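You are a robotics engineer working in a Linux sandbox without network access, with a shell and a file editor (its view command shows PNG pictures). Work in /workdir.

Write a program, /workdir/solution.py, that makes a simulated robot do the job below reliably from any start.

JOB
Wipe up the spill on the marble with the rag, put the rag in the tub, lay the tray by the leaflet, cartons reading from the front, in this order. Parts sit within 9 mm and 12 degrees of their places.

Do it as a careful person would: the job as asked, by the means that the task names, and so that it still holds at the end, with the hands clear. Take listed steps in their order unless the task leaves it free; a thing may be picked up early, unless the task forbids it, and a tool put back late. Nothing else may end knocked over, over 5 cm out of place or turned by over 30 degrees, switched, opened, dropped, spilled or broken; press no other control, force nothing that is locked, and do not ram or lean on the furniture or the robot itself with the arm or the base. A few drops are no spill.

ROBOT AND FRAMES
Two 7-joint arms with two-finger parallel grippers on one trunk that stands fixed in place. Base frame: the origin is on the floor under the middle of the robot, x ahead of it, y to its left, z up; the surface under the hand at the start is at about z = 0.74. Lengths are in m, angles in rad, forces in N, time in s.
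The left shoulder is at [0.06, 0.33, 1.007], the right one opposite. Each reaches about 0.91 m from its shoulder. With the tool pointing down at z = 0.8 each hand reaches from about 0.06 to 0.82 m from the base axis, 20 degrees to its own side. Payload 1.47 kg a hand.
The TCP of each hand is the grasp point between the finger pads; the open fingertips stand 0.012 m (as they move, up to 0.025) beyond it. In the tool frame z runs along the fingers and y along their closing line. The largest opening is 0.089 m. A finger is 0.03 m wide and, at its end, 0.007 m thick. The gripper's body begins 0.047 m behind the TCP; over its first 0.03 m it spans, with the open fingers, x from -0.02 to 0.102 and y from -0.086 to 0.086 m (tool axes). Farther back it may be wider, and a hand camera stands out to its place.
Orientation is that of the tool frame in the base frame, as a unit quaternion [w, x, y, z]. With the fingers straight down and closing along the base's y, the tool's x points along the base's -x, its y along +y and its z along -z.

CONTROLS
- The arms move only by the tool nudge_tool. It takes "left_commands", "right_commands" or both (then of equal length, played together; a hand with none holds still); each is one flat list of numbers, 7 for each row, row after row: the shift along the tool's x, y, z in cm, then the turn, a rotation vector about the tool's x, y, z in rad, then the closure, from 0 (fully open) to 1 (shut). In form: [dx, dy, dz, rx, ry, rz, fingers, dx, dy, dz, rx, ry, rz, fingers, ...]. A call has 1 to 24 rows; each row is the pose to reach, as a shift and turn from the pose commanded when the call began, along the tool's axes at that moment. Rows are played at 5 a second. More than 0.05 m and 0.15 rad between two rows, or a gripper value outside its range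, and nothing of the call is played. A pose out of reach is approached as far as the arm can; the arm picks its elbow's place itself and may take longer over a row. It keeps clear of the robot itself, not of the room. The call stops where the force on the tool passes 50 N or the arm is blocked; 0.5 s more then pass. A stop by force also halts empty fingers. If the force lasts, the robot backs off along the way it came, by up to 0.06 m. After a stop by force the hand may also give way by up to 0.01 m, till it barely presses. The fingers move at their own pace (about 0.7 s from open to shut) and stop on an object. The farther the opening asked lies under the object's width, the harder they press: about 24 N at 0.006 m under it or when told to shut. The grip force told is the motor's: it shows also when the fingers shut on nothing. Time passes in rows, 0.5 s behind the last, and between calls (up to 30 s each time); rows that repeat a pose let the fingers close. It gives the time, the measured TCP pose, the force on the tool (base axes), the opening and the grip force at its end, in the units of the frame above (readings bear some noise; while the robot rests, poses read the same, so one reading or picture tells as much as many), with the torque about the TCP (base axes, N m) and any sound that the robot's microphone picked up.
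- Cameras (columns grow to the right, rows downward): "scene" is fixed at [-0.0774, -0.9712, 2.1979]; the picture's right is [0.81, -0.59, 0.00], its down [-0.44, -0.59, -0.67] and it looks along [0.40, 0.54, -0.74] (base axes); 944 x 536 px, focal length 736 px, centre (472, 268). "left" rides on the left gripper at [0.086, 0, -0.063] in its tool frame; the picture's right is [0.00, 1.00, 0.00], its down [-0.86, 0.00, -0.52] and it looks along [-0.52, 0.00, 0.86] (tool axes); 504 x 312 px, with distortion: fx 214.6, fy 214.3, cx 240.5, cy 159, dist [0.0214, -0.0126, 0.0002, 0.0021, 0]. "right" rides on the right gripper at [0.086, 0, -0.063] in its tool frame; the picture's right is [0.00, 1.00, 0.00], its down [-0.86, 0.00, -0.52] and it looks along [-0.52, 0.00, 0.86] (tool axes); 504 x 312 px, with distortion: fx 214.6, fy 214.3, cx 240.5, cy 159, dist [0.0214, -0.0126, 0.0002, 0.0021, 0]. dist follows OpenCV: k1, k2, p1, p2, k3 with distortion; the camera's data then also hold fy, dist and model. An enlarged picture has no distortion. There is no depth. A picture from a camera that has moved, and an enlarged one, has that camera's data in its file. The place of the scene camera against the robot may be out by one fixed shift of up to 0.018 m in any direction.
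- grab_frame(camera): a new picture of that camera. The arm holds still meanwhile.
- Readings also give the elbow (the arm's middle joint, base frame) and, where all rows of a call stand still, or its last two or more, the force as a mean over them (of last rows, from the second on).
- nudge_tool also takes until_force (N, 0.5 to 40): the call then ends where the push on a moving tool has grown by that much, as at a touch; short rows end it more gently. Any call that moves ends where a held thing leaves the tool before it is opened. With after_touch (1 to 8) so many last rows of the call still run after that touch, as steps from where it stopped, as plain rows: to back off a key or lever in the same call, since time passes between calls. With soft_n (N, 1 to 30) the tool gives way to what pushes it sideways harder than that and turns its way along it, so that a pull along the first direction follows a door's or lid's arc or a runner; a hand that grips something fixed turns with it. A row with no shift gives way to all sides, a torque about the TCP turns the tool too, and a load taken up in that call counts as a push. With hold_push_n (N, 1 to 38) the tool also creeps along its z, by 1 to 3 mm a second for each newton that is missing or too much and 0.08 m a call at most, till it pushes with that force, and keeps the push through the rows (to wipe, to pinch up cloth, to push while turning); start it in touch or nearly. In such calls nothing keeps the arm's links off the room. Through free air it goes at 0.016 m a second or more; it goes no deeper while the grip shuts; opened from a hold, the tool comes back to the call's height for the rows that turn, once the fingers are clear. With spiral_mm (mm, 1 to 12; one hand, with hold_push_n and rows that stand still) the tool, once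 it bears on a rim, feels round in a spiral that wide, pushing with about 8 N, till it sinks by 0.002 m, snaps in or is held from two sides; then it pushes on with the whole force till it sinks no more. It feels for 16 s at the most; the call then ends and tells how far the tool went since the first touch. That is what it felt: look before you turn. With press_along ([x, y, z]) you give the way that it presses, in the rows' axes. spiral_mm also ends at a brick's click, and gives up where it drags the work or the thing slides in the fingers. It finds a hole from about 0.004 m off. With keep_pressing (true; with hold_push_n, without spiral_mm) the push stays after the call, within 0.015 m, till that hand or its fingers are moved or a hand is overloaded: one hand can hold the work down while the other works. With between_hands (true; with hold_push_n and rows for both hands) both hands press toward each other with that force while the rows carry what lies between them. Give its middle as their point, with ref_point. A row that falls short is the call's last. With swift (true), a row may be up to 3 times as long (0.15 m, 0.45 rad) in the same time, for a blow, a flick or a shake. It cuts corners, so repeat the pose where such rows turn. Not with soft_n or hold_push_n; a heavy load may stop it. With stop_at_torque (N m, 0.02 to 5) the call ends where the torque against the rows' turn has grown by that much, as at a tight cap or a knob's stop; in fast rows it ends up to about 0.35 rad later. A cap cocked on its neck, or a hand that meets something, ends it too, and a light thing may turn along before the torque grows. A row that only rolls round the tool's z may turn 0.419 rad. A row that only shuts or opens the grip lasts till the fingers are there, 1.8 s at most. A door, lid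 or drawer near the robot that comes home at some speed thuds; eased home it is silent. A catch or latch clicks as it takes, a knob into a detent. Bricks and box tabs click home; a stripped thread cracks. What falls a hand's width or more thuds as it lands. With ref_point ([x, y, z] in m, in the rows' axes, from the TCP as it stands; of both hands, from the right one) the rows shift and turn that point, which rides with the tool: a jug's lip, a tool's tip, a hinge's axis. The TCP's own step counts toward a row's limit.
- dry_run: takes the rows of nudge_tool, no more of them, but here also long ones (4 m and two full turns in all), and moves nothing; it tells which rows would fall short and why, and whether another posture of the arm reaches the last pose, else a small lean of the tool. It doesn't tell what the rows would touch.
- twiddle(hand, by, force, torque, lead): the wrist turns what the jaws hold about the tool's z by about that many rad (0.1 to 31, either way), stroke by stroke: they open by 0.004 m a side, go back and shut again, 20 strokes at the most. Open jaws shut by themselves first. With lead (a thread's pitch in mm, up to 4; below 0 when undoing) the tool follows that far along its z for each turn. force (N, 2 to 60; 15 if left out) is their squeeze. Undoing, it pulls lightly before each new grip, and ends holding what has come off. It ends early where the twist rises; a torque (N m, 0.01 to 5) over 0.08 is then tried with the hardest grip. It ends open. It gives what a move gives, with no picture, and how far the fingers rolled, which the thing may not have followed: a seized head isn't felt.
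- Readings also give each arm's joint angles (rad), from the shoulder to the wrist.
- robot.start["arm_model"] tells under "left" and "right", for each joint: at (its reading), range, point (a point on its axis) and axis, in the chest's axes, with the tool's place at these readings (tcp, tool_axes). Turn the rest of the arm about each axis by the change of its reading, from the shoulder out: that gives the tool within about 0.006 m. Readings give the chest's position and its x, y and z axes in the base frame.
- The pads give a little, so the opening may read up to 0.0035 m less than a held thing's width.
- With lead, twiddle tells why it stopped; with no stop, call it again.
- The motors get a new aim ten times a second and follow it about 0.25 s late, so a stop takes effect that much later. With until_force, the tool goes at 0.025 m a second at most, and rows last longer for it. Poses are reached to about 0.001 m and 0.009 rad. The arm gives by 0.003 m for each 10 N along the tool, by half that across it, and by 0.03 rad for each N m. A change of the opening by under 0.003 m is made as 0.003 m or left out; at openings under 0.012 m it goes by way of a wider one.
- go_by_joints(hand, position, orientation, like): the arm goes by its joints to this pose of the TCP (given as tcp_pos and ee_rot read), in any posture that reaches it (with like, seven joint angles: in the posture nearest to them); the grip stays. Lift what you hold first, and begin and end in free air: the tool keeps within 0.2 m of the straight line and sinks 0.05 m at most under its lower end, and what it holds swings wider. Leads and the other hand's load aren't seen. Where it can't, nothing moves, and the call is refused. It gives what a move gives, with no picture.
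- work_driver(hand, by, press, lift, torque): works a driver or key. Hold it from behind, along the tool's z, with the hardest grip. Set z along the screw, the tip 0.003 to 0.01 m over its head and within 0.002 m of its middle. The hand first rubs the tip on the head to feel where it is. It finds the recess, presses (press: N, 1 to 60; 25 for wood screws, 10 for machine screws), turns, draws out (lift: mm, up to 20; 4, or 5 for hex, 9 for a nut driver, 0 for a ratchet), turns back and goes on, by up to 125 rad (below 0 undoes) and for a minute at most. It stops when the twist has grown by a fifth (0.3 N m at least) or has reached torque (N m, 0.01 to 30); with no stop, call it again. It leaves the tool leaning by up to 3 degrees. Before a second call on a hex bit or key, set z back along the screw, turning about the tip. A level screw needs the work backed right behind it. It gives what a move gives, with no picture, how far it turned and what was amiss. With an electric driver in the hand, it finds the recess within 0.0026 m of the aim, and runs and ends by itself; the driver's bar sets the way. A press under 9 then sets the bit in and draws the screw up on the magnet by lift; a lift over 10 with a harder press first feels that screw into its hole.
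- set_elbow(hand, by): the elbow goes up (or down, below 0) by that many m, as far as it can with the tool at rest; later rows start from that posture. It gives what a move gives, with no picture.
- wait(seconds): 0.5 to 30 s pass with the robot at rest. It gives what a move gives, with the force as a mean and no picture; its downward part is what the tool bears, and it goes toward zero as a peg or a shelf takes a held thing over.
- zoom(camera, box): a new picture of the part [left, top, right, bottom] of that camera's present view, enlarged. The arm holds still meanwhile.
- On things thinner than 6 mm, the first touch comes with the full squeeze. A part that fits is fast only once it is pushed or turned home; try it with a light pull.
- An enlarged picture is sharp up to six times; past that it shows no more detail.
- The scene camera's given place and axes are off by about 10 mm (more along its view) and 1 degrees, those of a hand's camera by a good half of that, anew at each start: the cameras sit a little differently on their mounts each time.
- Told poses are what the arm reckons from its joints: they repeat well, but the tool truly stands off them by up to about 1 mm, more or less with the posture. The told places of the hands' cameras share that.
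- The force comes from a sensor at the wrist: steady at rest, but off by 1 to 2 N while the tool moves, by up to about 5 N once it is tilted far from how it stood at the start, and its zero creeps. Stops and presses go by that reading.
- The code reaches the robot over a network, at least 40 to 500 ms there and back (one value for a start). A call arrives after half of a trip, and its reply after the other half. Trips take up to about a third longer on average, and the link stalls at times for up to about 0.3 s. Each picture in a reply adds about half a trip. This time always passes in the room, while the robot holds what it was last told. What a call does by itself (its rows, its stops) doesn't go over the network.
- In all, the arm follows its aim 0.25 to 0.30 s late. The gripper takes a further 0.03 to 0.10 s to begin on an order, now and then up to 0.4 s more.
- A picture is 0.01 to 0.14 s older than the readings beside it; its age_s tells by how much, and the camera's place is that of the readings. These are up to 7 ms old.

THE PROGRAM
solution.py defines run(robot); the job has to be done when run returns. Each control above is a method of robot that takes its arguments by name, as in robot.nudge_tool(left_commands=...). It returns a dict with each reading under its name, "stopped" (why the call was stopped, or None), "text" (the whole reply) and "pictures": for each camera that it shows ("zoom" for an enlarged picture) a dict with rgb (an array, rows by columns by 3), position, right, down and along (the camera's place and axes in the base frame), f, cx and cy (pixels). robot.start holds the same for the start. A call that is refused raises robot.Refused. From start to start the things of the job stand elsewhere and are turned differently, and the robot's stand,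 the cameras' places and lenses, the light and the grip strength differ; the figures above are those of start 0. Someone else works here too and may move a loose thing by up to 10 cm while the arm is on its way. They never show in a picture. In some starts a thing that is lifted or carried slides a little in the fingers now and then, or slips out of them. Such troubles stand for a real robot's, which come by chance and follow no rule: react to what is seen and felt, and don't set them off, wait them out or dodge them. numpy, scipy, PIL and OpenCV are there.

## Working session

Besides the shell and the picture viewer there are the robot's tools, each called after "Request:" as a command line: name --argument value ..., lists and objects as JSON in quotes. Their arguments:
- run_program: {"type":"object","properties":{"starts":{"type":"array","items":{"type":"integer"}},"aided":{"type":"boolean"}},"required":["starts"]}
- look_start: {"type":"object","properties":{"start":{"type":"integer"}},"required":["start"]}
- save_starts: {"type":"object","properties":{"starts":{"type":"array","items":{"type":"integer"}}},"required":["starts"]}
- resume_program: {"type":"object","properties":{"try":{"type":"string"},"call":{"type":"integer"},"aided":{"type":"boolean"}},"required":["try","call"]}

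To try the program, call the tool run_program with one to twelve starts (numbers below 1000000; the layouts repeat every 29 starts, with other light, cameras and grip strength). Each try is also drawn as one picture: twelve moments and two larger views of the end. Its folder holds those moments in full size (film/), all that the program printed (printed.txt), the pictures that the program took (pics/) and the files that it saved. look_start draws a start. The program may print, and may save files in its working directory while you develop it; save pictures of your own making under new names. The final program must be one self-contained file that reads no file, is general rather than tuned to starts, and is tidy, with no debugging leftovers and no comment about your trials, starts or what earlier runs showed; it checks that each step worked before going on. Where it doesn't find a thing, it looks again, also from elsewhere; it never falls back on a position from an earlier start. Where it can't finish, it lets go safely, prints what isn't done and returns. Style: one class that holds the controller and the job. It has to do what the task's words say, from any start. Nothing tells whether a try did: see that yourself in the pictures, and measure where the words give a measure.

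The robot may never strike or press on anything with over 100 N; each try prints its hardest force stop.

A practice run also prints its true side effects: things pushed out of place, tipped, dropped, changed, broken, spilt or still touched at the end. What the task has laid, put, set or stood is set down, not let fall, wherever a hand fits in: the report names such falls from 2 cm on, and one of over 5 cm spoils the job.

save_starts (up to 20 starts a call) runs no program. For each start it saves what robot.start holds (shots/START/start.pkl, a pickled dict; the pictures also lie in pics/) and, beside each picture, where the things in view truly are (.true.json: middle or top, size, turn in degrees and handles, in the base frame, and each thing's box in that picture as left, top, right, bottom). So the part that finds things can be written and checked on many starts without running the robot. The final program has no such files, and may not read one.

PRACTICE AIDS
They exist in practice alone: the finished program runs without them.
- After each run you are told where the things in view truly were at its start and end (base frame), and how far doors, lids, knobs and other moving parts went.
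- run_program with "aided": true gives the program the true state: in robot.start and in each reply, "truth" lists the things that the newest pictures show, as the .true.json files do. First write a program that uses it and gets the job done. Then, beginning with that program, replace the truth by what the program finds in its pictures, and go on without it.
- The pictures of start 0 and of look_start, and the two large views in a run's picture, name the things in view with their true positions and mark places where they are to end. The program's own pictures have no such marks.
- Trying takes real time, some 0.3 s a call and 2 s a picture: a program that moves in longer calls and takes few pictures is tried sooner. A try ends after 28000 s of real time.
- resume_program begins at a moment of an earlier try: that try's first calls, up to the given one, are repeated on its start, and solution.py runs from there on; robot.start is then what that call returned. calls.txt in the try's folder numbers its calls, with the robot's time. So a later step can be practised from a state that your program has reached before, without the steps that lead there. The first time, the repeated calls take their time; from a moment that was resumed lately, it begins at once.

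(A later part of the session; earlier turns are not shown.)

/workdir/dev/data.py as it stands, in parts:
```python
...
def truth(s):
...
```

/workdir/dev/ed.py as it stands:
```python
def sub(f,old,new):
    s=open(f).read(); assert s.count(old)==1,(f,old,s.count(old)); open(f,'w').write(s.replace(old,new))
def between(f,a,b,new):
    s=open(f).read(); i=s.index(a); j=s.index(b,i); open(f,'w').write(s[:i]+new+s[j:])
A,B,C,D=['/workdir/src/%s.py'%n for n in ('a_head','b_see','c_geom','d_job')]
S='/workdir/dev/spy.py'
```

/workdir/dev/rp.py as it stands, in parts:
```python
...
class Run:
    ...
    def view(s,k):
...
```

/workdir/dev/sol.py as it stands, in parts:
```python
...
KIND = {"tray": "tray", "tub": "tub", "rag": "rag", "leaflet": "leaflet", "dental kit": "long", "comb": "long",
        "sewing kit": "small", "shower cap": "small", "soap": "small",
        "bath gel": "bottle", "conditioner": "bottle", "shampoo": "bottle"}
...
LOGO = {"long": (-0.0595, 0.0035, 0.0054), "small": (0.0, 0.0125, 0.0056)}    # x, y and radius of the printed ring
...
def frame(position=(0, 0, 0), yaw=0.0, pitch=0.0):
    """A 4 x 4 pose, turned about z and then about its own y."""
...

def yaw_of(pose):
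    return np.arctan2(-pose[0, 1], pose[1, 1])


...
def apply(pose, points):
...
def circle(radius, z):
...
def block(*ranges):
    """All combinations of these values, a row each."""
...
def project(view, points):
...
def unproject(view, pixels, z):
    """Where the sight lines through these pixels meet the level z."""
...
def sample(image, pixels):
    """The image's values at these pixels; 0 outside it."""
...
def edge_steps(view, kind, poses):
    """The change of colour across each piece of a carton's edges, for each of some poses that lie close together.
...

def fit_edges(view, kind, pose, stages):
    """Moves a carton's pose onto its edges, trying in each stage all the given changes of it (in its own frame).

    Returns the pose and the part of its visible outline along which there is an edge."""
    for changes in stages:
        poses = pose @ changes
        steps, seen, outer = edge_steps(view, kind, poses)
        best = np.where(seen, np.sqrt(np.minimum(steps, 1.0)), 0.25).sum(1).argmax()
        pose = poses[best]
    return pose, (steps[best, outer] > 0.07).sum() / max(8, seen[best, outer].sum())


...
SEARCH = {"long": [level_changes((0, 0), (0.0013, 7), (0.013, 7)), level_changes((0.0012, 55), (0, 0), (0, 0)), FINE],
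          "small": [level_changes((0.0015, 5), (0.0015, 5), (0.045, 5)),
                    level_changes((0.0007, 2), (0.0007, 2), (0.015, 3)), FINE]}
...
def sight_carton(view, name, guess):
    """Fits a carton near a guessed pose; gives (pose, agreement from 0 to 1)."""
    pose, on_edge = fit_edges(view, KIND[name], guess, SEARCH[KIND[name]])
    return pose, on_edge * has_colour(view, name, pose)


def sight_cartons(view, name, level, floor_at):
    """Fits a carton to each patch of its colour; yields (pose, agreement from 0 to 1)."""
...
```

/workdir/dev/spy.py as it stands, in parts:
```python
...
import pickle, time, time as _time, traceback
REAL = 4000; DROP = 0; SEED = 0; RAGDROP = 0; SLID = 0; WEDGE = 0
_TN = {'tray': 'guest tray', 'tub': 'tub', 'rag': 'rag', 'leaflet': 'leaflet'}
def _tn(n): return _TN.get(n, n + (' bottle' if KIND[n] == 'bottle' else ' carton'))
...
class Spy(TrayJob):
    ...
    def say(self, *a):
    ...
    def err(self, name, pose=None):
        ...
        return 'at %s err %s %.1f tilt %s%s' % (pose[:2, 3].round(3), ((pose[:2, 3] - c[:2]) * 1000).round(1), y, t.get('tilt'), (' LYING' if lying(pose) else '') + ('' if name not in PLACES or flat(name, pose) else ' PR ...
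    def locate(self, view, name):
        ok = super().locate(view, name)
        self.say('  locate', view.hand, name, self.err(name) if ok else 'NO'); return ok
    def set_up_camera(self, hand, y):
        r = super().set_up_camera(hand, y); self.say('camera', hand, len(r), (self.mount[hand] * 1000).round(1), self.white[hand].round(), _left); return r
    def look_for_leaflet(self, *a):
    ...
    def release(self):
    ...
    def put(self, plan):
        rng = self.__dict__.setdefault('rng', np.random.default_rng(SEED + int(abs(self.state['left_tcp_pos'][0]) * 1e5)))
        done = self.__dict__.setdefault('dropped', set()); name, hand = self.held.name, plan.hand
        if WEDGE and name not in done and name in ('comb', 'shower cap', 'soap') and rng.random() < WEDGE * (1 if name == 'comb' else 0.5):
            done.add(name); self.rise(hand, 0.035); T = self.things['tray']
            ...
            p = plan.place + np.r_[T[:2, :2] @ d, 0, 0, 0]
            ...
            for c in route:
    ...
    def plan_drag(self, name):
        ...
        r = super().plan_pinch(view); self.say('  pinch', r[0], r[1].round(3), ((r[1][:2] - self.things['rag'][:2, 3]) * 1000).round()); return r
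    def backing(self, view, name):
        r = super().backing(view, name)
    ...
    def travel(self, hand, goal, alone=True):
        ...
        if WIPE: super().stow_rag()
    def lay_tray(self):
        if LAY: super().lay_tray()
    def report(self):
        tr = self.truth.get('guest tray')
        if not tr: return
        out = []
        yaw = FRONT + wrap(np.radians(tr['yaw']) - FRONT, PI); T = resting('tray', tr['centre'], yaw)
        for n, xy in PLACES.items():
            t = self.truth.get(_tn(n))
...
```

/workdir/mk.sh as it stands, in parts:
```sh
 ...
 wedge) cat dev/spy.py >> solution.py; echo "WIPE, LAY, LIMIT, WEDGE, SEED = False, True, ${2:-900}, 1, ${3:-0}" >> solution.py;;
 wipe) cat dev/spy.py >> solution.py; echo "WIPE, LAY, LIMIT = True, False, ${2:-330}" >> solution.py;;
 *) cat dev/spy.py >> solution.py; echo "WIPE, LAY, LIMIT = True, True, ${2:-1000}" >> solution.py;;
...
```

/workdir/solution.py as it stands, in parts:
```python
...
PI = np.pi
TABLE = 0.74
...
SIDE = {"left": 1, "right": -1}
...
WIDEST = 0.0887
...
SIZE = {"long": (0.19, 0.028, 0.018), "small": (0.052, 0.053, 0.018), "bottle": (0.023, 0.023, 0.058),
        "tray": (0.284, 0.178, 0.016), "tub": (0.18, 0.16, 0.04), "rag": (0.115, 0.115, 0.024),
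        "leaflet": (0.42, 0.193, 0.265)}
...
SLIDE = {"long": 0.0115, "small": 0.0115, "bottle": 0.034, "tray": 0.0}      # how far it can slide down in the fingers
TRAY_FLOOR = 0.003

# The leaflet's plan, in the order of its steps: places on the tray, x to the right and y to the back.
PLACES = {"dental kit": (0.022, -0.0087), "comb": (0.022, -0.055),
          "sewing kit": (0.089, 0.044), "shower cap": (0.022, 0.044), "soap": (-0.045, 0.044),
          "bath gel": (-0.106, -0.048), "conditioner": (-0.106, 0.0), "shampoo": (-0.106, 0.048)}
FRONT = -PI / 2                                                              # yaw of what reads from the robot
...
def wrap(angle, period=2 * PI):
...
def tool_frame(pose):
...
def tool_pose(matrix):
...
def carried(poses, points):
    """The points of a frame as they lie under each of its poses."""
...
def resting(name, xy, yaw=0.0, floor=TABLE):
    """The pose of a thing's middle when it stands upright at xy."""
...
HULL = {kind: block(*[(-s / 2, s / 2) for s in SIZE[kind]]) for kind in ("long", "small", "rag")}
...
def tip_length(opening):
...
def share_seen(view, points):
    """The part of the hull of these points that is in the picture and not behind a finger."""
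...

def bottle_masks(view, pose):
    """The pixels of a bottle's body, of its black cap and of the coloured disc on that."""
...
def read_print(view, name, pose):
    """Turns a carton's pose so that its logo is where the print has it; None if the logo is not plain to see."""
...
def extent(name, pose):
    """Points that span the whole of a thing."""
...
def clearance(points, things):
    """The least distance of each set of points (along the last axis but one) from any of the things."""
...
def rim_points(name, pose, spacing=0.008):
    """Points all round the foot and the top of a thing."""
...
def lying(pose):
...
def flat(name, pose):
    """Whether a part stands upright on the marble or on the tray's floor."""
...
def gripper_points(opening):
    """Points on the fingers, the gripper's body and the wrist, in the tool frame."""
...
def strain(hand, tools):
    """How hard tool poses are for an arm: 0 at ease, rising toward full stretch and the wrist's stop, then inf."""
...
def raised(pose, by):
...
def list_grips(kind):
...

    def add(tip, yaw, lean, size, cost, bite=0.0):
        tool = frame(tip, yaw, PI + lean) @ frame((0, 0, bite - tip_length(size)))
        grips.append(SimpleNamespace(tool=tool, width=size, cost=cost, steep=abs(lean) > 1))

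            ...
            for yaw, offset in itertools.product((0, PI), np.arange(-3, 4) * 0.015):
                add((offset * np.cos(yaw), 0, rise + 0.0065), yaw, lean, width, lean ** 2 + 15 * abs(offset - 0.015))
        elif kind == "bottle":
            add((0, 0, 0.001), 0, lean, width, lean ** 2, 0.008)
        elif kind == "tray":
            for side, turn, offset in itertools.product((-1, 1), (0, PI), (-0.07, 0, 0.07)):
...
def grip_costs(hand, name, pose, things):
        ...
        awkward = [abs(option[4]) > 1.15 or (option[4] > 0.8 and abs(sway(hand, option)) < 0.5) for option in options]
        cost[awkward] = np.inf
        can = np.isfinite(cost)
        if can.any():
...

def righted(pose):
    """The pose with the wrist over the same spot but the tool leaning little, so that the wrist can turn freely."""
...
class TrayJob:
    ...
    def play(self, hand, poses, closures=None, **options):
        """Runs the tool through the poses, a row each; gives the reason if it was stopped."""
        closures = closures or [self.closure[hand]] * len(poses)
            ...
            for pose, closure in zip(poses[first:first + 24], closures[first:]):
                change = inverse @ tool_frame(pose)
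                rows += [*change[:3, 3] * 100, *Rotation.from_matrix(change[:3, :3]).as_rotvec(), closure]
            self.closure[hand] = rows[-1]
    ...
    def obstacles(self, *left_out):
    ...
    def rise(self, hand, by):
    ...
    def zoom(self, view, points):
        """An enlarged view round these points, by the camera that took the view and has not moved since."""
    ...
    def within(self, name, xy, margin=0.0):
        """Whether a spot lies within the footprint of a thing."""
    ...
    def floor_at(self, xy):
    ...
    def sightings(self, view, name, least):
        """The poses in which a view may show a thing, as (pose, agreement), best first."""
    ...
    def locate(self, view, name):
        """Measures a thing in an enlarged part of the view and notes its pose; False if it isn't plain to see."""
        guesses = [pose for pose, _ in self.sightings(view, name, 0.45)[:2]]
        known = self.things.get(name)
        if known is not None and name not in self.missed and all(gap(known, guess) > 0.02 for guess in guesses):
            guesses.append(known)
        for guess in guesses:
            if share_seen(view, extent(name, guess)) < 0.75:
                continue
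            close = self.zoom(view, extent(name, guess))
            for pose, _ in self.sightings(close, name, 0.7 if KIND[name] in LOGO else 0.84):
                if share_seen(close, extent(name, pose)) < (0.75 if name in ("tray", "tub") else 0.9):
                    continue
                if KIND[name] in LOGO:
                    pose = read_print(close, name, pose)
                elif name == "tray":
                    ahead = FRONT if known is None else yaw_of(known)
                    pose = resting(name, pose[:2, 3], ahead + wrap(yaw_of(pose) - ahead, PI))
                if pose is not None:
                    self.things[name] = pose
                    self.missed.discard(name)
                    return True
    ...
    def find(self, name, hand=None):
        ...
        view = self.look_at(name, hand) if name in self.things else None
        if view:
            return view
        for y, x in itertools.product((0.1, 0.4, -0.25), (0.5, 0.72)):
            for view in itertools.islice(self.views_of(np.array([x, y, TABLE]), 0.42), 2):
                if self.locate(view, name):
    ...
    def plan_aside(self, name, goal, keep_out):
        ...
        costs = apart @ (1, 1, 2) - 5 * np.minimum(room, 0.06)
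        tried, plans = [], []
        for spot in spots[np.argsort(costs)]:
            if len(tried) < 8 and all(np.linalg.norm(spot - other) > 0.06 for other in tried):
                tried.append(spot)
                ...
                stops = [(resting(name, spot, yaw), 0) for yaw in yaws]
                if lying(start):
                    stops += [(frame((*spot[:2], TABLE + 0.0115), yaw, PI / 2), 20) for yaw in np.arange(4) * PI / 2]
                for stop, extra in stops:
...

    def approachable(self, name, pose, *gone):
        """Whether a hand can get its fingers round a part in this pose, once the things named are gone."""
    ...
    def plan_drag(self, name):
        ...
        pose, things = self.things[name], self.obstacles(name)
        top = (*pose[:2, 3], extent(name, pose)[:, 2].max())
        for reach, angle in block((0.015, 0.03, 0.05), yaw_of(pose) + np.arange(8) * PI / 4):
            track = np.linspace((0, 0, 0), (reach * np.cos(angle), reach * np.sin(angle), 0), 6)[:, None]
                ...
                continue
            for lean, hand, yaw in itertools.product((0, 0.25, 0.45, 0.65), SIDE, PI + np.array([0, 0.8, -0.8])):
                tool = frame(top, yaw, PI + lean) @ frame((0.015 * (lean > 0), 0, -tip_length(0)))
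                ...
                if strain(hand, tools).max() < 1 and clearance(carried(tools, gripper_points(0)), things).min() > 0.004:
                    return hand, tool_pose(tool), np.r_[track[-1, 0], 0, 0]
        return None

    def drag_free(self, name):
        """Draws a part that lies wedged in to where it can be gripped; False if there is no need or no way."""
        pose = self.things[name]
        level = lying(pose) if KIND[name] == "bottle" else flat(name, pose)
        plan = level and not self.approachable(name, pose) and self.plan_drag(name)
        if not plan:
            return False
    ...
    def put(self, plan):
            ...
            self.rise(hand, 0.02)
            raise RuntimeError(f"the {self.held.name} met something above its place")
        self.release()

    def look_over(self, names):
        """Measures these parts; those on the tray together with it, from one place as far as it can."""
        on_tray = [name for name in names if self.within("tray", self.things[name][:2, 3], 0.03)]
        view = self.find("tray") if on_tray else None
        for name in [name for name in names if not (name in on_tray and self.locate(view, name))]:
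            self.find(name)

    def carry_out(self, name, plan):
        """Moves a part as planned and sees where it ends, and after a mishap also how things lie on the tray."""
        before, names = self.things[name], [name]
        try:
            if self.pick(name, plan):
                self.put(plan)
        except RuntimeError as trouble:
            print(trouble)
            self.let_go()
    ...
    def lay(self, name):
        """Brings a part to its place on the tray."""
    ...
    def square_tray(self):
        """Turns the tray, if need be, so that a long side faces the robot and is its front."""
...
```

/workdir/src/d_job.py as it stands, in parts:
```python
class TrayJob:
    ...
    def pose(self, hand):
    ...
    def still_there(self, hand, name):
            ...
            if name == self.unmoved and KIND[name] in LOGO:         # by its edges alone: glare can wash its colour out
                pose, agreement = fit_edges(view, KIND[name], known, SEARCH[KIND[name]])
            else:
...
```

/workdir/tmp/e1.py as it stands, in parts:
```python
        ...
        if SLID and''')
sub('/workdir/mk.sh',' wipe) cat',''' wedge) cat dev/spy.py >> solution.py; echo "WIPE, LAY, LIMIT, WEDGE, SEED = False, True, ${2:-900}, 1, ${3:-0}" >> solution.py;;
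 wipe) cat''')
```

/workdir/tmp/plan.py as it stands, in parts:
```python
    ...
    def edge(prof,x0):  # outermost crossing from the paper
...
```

View /workdir/tmp/a.png

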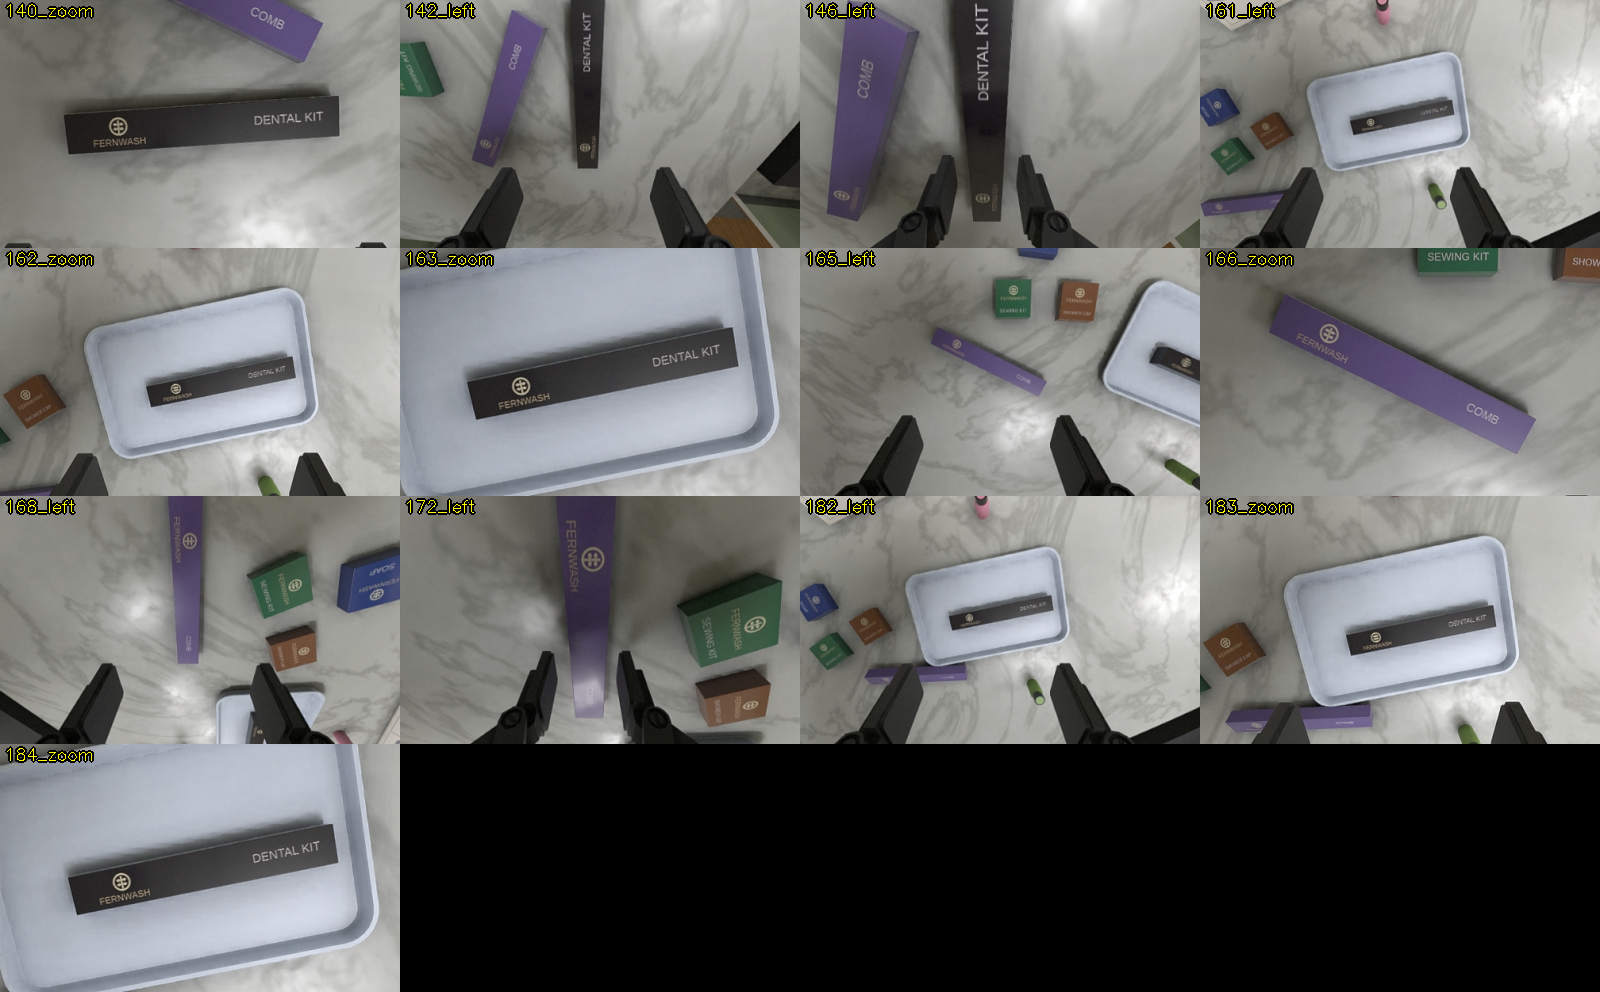

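```bash
cd /workdir && python3 dev/pics.py 031_start306 186 204 z
```

```text
12
```

View /workdir/tmp/a.png

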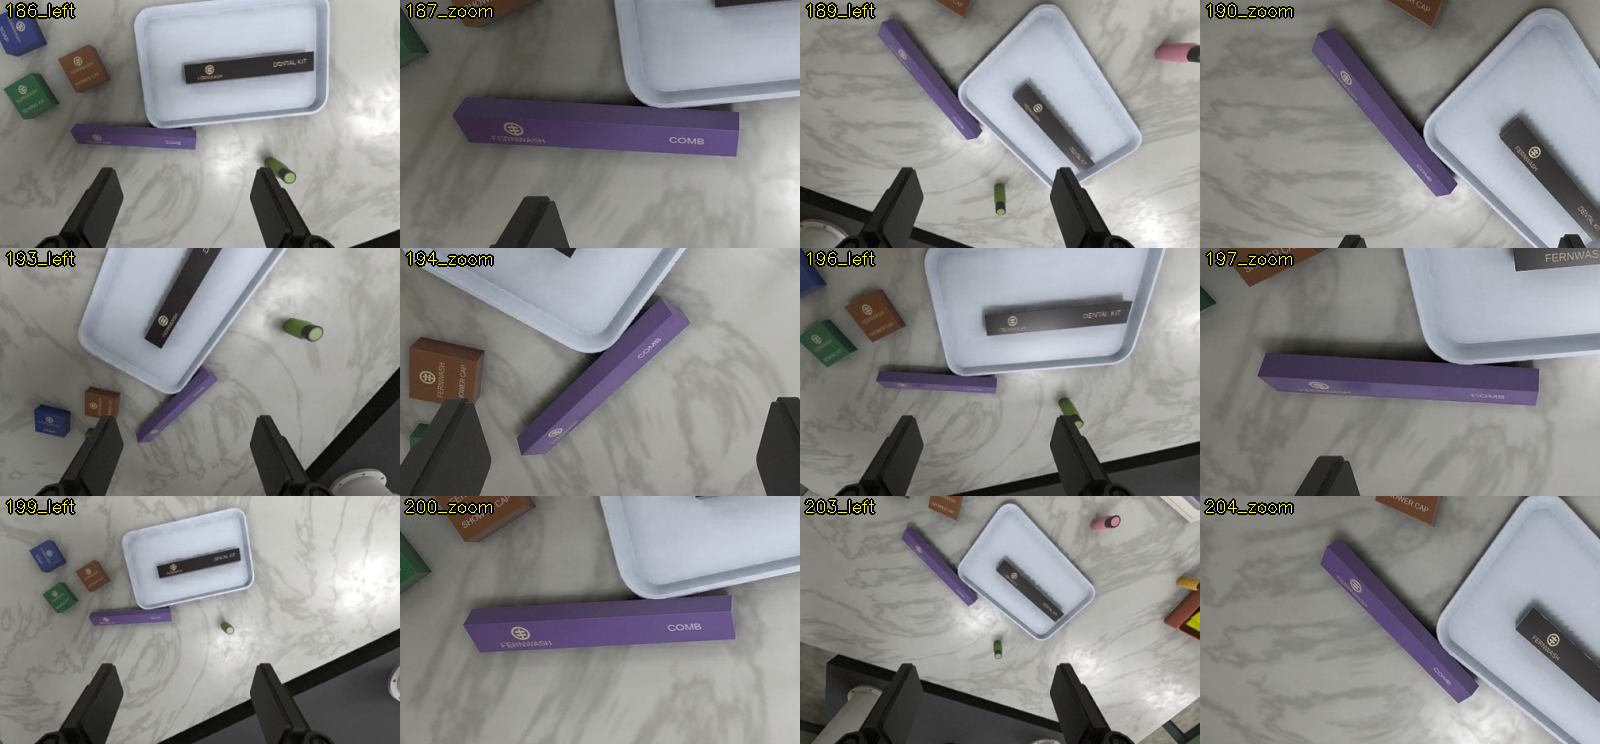

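```bash
cd /workdir && cp solution.py dev/fallback_031.py && PYTHONPATH=dev:$PYTHONPATH python3 - <<'EOF'
from ed import *
sub(A,'''def yaw_of(pose):
    return np.arctan2(-pose[0, 1], pose[1, 1])
''','''def about_x(roll):
    c, s = np.cos(roll), np.sin(roll)
    return np.array([[1, 0, 0, 0], [0, c, -s, 0], [0, s, c, 0], [0, 0, 0, 1.0]])


def yaw_of(pose):
    return np.arctan2(-pose[0, 1], pose[1, 1]) if abs(pose[2, 1]) < 0.95 else np.arctan2(pose[1, 0], pose[0, 0])


def roll_of(name, pose):
    """How far a long carton is rolled about its length, as against a rim or onto its side; 0 if by little or none."""
    roll = np.arctan2(pose[2, 1], pose[2, 2])
    return roll if KIND[name] == "long" and abs(roll) > 0.4 else 0.0
''')
sub(B,'''def fit_edges(view, kind, pose, stages):
    """Moves a carton's pose onto its edges, trying in each stage all the given changes of it (in its own frame).

    Returns the pose and the part of its visible outline along which there is an edge."""
    for changes in stages:
        poses = pose @ changes
        steps, seen, outer = edge_steps(view, kind, poses)
''','''def fit_edges(view, name, pose):
    """Moves a carton's pose onto its edges, trying in each stage of its search all the changes of that stage.

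    Returns the pose and the part of its visible outline along which there is an edge."""
    roll = about_x(roll_of(name, pose))
    for changes in SEARCH[KIND[name]]:
        poses = pose @ roll.T @ changes @ roll
        steps, seen, outer = edge_steps(view, KIND[name], poses)
''')
sub(B,'fit_edges(view, KIND[name], guess, SEARCH[KIND[name]])','fit_edges(view, name, guess)')
sub(D,'fit_edges(view, KIND[name], known, SEARCH[KIND[name]])','fit_edges(view, name, known)')
EOF
grep -n "fit_edges" src/*.py; cat src/a_head.py src/b_see.py src/c_geom.py src/d_job.py > dev/sol.py
PYTHONPATH=dev:$PYTHONPATH python3 - <<'EOF'
from rp import *
import time
R=Run('031_start306'); n='comb'
def logo(view,name,pose):
    x,y,radius=S.LOGO['long']; ink=view.balanced.min(2); out=[]
    centres=S.block(*[c+np.arange(-4,5)*0.0005 for c in (x,y)],(0.009,))[:,None]
    for c in (pose,pose@S.frame(yaw=np.pi)):
        on,off=(S.sample(ink,S.project(view,S.apply(c,centres+S.circle(r,0)))) for r in (radius,radius+0.0022))
        out.append(np.percentile((on-off)/(on+off+0.05),25,axis=1).max())
    return out
for k in (187,190,194,197,200,204,166):
    v=R.view(k); g=max(S.sight_cartons(v,n,0,lambda xy:0.74),key=lambda s:s[1],default=None)
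    if g is None: print(k,'no patch'); continue
    print(k,'flat %.2f'%g[1],g[0][:2,3].round(3),np.degrees(S.yaw_of(g[0])).round()); t=time.time()
    for roll in (-1.57,-1.1,-.85,-.65,-.45,0,.45,.65,.85,1.1,1.57):
        z=0.74+(0.028*abs(np.sin(roll))+0.018*np.cos(roll))/2
        p=S.frame(S.unproject(v,S.project(v,g[0][:3,3]),z),S.yaw_of(g[0]))@S.about_x(roll)
        tw=v.position-p[:3,3]; face=p[:3,2]@tw/np.linalg.norm(tw)
        if face<0.25: continue
        p,a=S.sight_carton(v,n,p); st,seen,outer=S.edge_steps(v,'long',p[None])
        if max(logo(v,n,p))>0.04: print('   roll %5.2f face %.2f agree %.2f edge %.3f logo %s'%(roll,face,a,np.sqrt(np.minimum(st[seen],1)).mean(),np.round(logo(v,n,p),2)),p[:2,3].round(4))
    print('   t %.2f'%(time.time()-t))
EOF
```

```text
src/b_see.py:184:def fit_edges(view, name, pose):
src/b_see.py:221:    pose, on_edge = fit_edges(view, name, guess)
src/d_job.py:520:                pose, agreement = fit_edges(view, name, known)
187 flat 0.94 [0.548 0.231] 65.0
   roll -0.85 face 0.46 agree 0.67 edge 0.400 logo [-0.    0.21] [0.55   0.2305]
   roll -0.65 face 0.62 agree 1.00 edge 0.629 logo [0.   0.32] [0.5495 0.231 ]
   roll -0.45 face 0.75 agree 0.98 edge 0.503 logo [0.   0.28] [0.5492 0.2311]
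   t 0.31
190 flat 0.56 [0.551 0.229] 65.0
   roll -0.85 face 0.35 agree 0.63 edge 0.423 logo [0.   0.04] [0.5516 0.2293]
   roll -0.65 face 0.53 agree 1.00 edge 0.673 logo [-0.    0.17] [0.549  0.2306]
   roll -0.45 face 0.69 agree 0.85 edge 0.482 logo [-0.    0.21] [0.5482 0.2314]
   t 0.45
194 flat 0.58 [0.552 0.23 ] 65.0
   roll -0.85 face 0.29 agree 0.60 edge 0.401 logo [0.02 0.06] [0.5529 0.2293]
   roll -0.65 face 0.44 agree 1.00 edge 0.622 logo [0.01 0.11] [0.549  0.2309]
   roll -0.45 face 0.58 agree 0.58 edge 0.406 logo [0.01 0.14] [0.5475 0.2325]
   t 0.48
197 flat 0.56 [0.552 0.23 ] 65.0
   roll -0.65 face 0.36 agree 1.00 edge 0.673 logo [0.  0.1] [0.5491 0.2313]
   t 0.28
200 flat 0.66 [0.552 0.232] 65.0
   roll -0.85 face 0.55 agree 0.98 edge 0.418 logo [-0.    0.18] [0.5493 0.2312]
   roll -0.65 face 0.69 agree 1.00 edge 0.597 logo [0.   0.35] [0.5491 0.231 ]
   roll -0.45 face 0.81 agree 0.98 edge 0.498 logo [0.01 0.35] [0.5492 0.2315]
   t 0.34
204 flat 0.94 [0.547 0.231] 65.0
   roll -0.85 face 0.41 agree 0.69 edge 0.433 logo [0.01 0.11] [0.5533 0.2292]
   roll -0.65 face 0.58 agree 1.00 edge 0.674 logo [0.   0.22] [0.5489 0.2308]
   roll -0.45 face 0.73 agree 1.00 edge 0.509 logo [0.   0.25] [0.5485 0.231 ]
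   t 0.35
166 flat 1.00 [0.57  0.384] 70.0
   roll -1.10 face 0.38 agree 0.90 edge 0.448 logo [-0.    0.04] [0.5701 0.384 ]
   roll  0.00 face 1.00 agree 1.00 edge 0.707 logo [-0.01  0.37] [0.5702 0.3837]
   t 0.33
```

```bash
cd /workdir && PYTHONPATH=dev:$PYTHONPATH python3 - <<'EOF'
from ed import *
sub(A,'''    return roll if KIND[name] == "long" and abs(roll) > 0.4 else 0.0
''','''    return roll if KIND[name] == "long" and abs(roll) > 0.4 else 0.0


def on_side(name, pose):
    return abs(roll_of(name, pose)) > 1.3
''')
sub(B,'''def bottle_masks(view, pose):''','''def sight_rolled(view, name, guess, floor):
    """The pose of a long carton near the guess, if it is plain to see that it leans or lies on its side; else None."""
    _, width, height = SIZE["long"]
    fits = []
    for roll in (0, *np.outer((1, -1), (0.45, 0.65, 0.85, 1.1, PI / 2)).ravel()):
        z = floor + (width * abs(np.sin(roll)) + height * np.cos(roll)) / 2
        middle = unproject(view, project(view, guess[:3, 3]), z)
        pose, agreement = sight_carton(view, name, frame(middle, yaw_of(guess)) @ about_x(roll))
        steps, seen, _ = edge_steps(view, "long", pose[None])
        fits.append((np.sqrt(np.minimum(steps, 1)).sum() / max(20, seen.sum()), agreement, pose))
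    _, agreement, pose = max(fits, key=lambda fit: fit[0])
    if agreement < 0.85 or not roll_of(name, pose) or share_seen(view, apply(pose, HULL["long"])) < 0.9:
        return None
    if not on_side(name, pose):
        return pose
    eye = apply(np.linalg.inv(pose), view.position)
    if abs(eye[2]) < 0.25 * np.linalg.norm(eye):
        return None
    face = block(np.linspace(-0.082, 0.082, 110), np.linspace(-0.006, 0.006, 5), (np.sign(eye[2]) * height / 2,))
    ground, ink = np.percentile(sample(view.balanced.min(2), project(view, apply(pose, face))), (50, 97))
    printed = (ink - ground) / (ink + ground + 0.05) > 0.13
    return pose if printed == (eye[2] > 0) else pose @ about_x(PI)


def bottle_masks(view, pose):''')
sub(C,'''    def add(tip, yaw, lean, size, cost, bite=0.0):
        tool = frame(tip, yaw, PI + lean) @ frame((0, 0, bite - tip_length(size)))
''','''    def add(tip, yaw, lean, size, cost, bite=0.0, roll=0.0):
        tool = about_x(-roll) @ frame(tip, yaw, PI + lean) @ frame((0, 0, bite - tip_length(size)))
''')
sub(C,'''                add((offset * np.cos(yaw), 0, rise + 0.0065), yaw, lean, width, lean ** 2 + 15 * abs(offset - 0.015))
''','''                add((offset * np.cos(yaw), 0, rise + 0.0065), yaw, lean, width, lean ** 2 + 15 * abs(offset - 0.015))
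            for yaw, roll in itertools.product((0, PI), (-PI / 2, PI / 2)):
                add((0, 0, 0.003), yaw, lean, height, 5 * lean, roll=roll)
''')
sub(C,'''        cost[awkward] = np.inf
''','''        cost[awkward | (abs(askew[:, 2, 1]) > 0.7)] = np.inf
''')
sub(C,'''def righted(pose):''','''def tipping(pose, angle):
    """The moves, step by step up to that angle, that tip a long carton from its side toward its back."""
    sign = np.sign(pose[2, 1])
    edge = pose @ frame((0, -sign * SIZE["long"][1] / 2, -SIZE["long"][2] / 2))
    return np.array([frame((0, 0, 0.002)) @ edge @ about_x(-sign * part) @ np.linalg.inv(edge)
                     for part in np.linspace(0, angle, 10)])


def righted(pose):''')
sub(A,'''TRAY_FLOOR = 0.003
''','''TRAY_FLOOR = 0.003
TIPPED = np.radians(43)                                                      # a long carton on its side then falls flat
''')
sub(D,'''        """Runs the tool through the poses, a row each; gives the reason if it was stopped."""''','''        """Runs the tool through the poses (or 4 x 4 frames), a row each; gives the reason if it was stopped."""''')
sub(D,'''                change = inverse @ tool_frame(pose)
''','''                change = inverse @ (pose if pose.ndim == 2 else tool_frame(pose))
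''')
sub(D,'''        guesses = [pose for pose, _ in self.sightings(view, name, 0.45)[:2]]
        known = self.things.get(name)
''','''        known = self.things.get(name)
        tumbled = KIND[name] == "long" and known is not None and (name in self.missed or roll_of(name, known))
        guesses = [pose for pose, _ in self.sightings(view, name, 0.3 if tumbled else 0.45)[:2]]
''')
between(D,'''            close = self.zoom(view, extent(name, guess))
''','''    def backing(self''','''            close = self.zoom(view, extent(name, guess))
            pose = self.measure(close, name)
            if tumbled and (pose is None or roll_of(name, pose)):
                rolled = sight_rolled(close, name, guess, self.floor_at(guess[:2, 3]))
                pose = pose if rolled is None else rolled
            if pose is not None:
                self.things[name] = pose
                self.missed.discard(name)
                return True
        return False

''')
sub(D,'''    def locate(self, view, name):''','''    def measure(self, view, name):
        """The pose of a thing that an enlarged view shows plainly, a carton's with its print; else None."""
        for pose, _ in self.sightings(view, name, 0.7 if KIND[name] in LOGO else 0.84):
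            if share_seen(view, extent(name, pose)) < (0.75 if name in ("tray", "tub") else 0.9):
                continue
            if KIND[name] in LOGO:
                pose = read_print(view, name, pose)
            elif name == "tray":
                ahead = yaw_of(self.things[name]) if name in self.things else FRONT
                pose = resting(name, pose[:2, 3], ahead + wrap(yaw_of(pose) - ahead, PI))
            if pose is not None:
                return pose
        return None

    def locate(self, view, name):''')
sub(D,'''        if view:
            return view
        for y, x in''','''        if view:
            return view
        self.missed.add(name)
        for y, x in''')
sub(D,'''        tried, plans = [], []
        for spot in spots[np.argsort(costs)]:
''','''        if on_side(name, start):
            return self.plan_tipping(name, spots[np.argsort(costs)])
        tried, plans = [], []
        for spot in spots[np.argsort(costs)]:
''')
sub(D,'''                if lying(start):
                    stops +=''','''                if KIND[name] == "bottle" and lying(start):
                    stops +=''')
sub(D,'''    def approachable(self''','''    def plan_tipping(self, name, spots):
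        """A plan that takes a long carton, lying on its side, to one of the spots with room to tip it over there."""
        start, things = self.things[name], self.obstacles(name)
        for spot, yaw in itertools.product(spots[::3][:12], yaw_of(start) + np.arange(8) * PI / 4):
            stop = frame((*spot[:2], TABLE + SIZE["long"][1] / 2), yaw) @ about_x(roll_of(name, start))
            plan = self.plan(name, start, [stop], things)
            if plan:
                tools = tipping(stop, TIPPED) @ tool_frame(plan.place)
                swept = carried(tools, gripper_points(0.03))
                if strain(plan.hand, tools).max() < 0.6 and clearance(swept, things).min() > 0.012:
                    return plan
        return None

    def approachable(self''')
between(D,'''        top = (*pose[:2, 3], extent(name, pose)[:, 2].max())
''','''            for lean, hand, yaw in itertools.product((0, 0.25, 0.45, 0.65), SIDE''','''        points, leaning = extent(name, pose), bool(roll_of(name, pose))
        top, level = (*pose[:2, 3], points[:, 2].max()), pose
        if leaning:
            top = points[points[:, 2].argsort()[-2:]].mean(0)
            level = resting(name, pose[:2, 3], yaw_of(pose), self.floor_at(pose[:2, 3]))
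        for reach, angle in block((0.015, 0.03, 0.05), yaw_of(pose) + np.array([2, 6, 0, 4, 1, 3, 5, 7]) * PI / 4):
            track = np.linspace((0, 0, 0), (reach * np.cos(angle), reach * np.sin(angle), 0), 6)[:, None]
            room, end = clearance(rim_points(name, pose, 0.004) + track, things), frame(track[-1, 0]) @ level
            if room.min() < min(room[0] - 0.001, 0.003) or not self.approachable(name, end):
                continue
            if leaning and clearance(rim_points(name, end, 0.004), things) < 0.002:
                continue
''')
sub(D,'''                    return hand, tool_pose(tool), np.r_[track[-1, 0], 0, 0]
''','''                    return hand, tool_pose(tool), np.r_[track[-1, 0, :2], -0.003 * leaning, 0, 0]
''')
sub(D,'''        """Draws a part that lies wedged in to where it can be gripped; False if there is no need or no way."""
        pose = self.things[name]
        level = lying(pose) if KIND[name] == "bottle" else flat(name, pose)
        plan = level and not self.approachable(name, pose) and self.plan_drag(name)
''','''        """Draws a part that is wedged in, or leans, to where it can be gripped; False if there is no need or no way."""
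        pose = self.things[name]
        level = lying(pose) if KIND[name] == "bottle" else flat(name, pose)
        leaning = roll_of(name, pose) and not on_side(name, pose)
        plan = (leaning or level and not self.approachable(name, pose)) and self.plan_drag(name)
''')
sub(D,'''            raise RuntimeError(f"the {self.held.name} met something above its place")
        self.release()
''','''            raise RuntimeError(f"the {self.held.name} met something above its place")
        if on_side(self.held.name, plan.goal):
            self.tip_over(plan.goal)
        else:
            self.release()

    def tip_over(self, pose):
        """Tips the carton in the hand, set down on its side in this pose, onto its back and draws the fingers out."""
        held, self.held = self.held, None
        upright, back = self.tool(held.hand), frame((0, 0, -0.05))
        self.play(held.hand, tipping(pose, TIPPED) @ upright)
        tools = tipping(pose, np.arcsin(abs(self.tool(held.hand)[2, 1]))) @ upright
        way_out = [tools[-1] @ frame((0, 0, -by)) for by in (0, 0, 0, 0.005, 0.015, 0.03)] + list(tools[::-1] @ back)
        self.play(held.hand, way_out, [1 - (held.width + 0.008) / WIDEST] * len(way_out))
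        self.things[held.name] = resting(held.name, apply(pose, (0, 0, -0.023)), yaw_of(pose))
        self.missed.add(held.name)
        self.rise(held.hand, 0.05)
''')
sub(S,'''REAL = 4000;''','''ROLL = 0; REAL = 4000;''')
sub(S,'''        if WEDGE and name not in done''','''        if ROLL and name == ('comb', 'comb', 'dental kit')[self.__dict__.setdefault('which', rng.integers(3))] and self.__dict__.get('rolls', 0) < ROLL and self.within('tray', plan.goal[:2, 3]):
            self.rolls = self.__dict__.get('rolls', 0) + 1; self.rise(hand, 0.035); T = self.things['tray']
            edge = rng.choice([-0.085, -0.085, -0.0227 if name == 'comb' else 0.085, 0.085 if name == 'comb' else -0.085]); off = rng.choice([-1, 1]) * rng.uniform(0.003, 0.011)
            d = (rng.uniform(-0.06, 0.0), edge + off - PLACES[name][1]); p = plan.place + np.r_[T[:2, :2] @ d, 0, rng.normal() * 0.03, 0]
            self.travel(hand, raised(p, 0.036)); self.say('ROLLDROP', name, edge, round(off, 3)); held, self.held = self.held, None; c = self.closure[hand]
            self.play(hand, [self.pose(hand)] * 3, [c - 0.25] * 3); self.play(hand, [raised(self.pose(hand), 0.03)]); self.held = held; held.least = np.inf
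            raise RuntimeError('DROPPED %s %.3f %.3f' % (name, edge, off))
        if WEDGE and name not in done''')
sub(S,'''    def lay_tray(self):
        if LAY: super().lay_tray()
''','''    def lay_tray(self):
        if ROLL:
            self.square_tray()
            for name in ('dental kit', 'comb', 'dental kit', 'comb'): self.lay(name)
        elif LAY: super().lay_tray()
    def tip_over(self, pose):
        self.say('TIP', pose[:2, 3].round(3), self.state[self.held.hand + '_joint angles']); print('TIP', end=' '); super().tip_over(pose)
''')
sub(S,'''        self.say('  locate', view.hand, name, self.err(name) if ok else 'NO'); return ok''','''        self.say('  locate', view.hand, name, self.err(name) if ok else 'NO')
        if ok and roll_of(name, self.things[name]): print('roll %.0f/%s' % (np.degrees(roll_of(name, self.things[name])), self.truth.get(_tn(name), {}).get('tilt')), end=' '); self.say('ROLLED %.0f' % np.degrees(roll_of(name, self.things[name])))
        return ok''')
sub('/workdir/mk.sh',''' wipe) cat''',''' roll) cat dev/spy.py >> solution.py; echo "WIPE, LAY, LIMIT, ROLL, SEED = False, True, ${2:-500}, 3, ${3:-0}" >> solution.py;;
 wipe) cat''')
EOF
./mk.sh roll; awk 'length>120{print FILENAME":"FNR": "$0}' src/[abcd]_*.py
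```

```text
  260 src/a_head.py   359 src/b_see.py   260 src/c_geom.py   933 src/d_job.py  1812 total 
```

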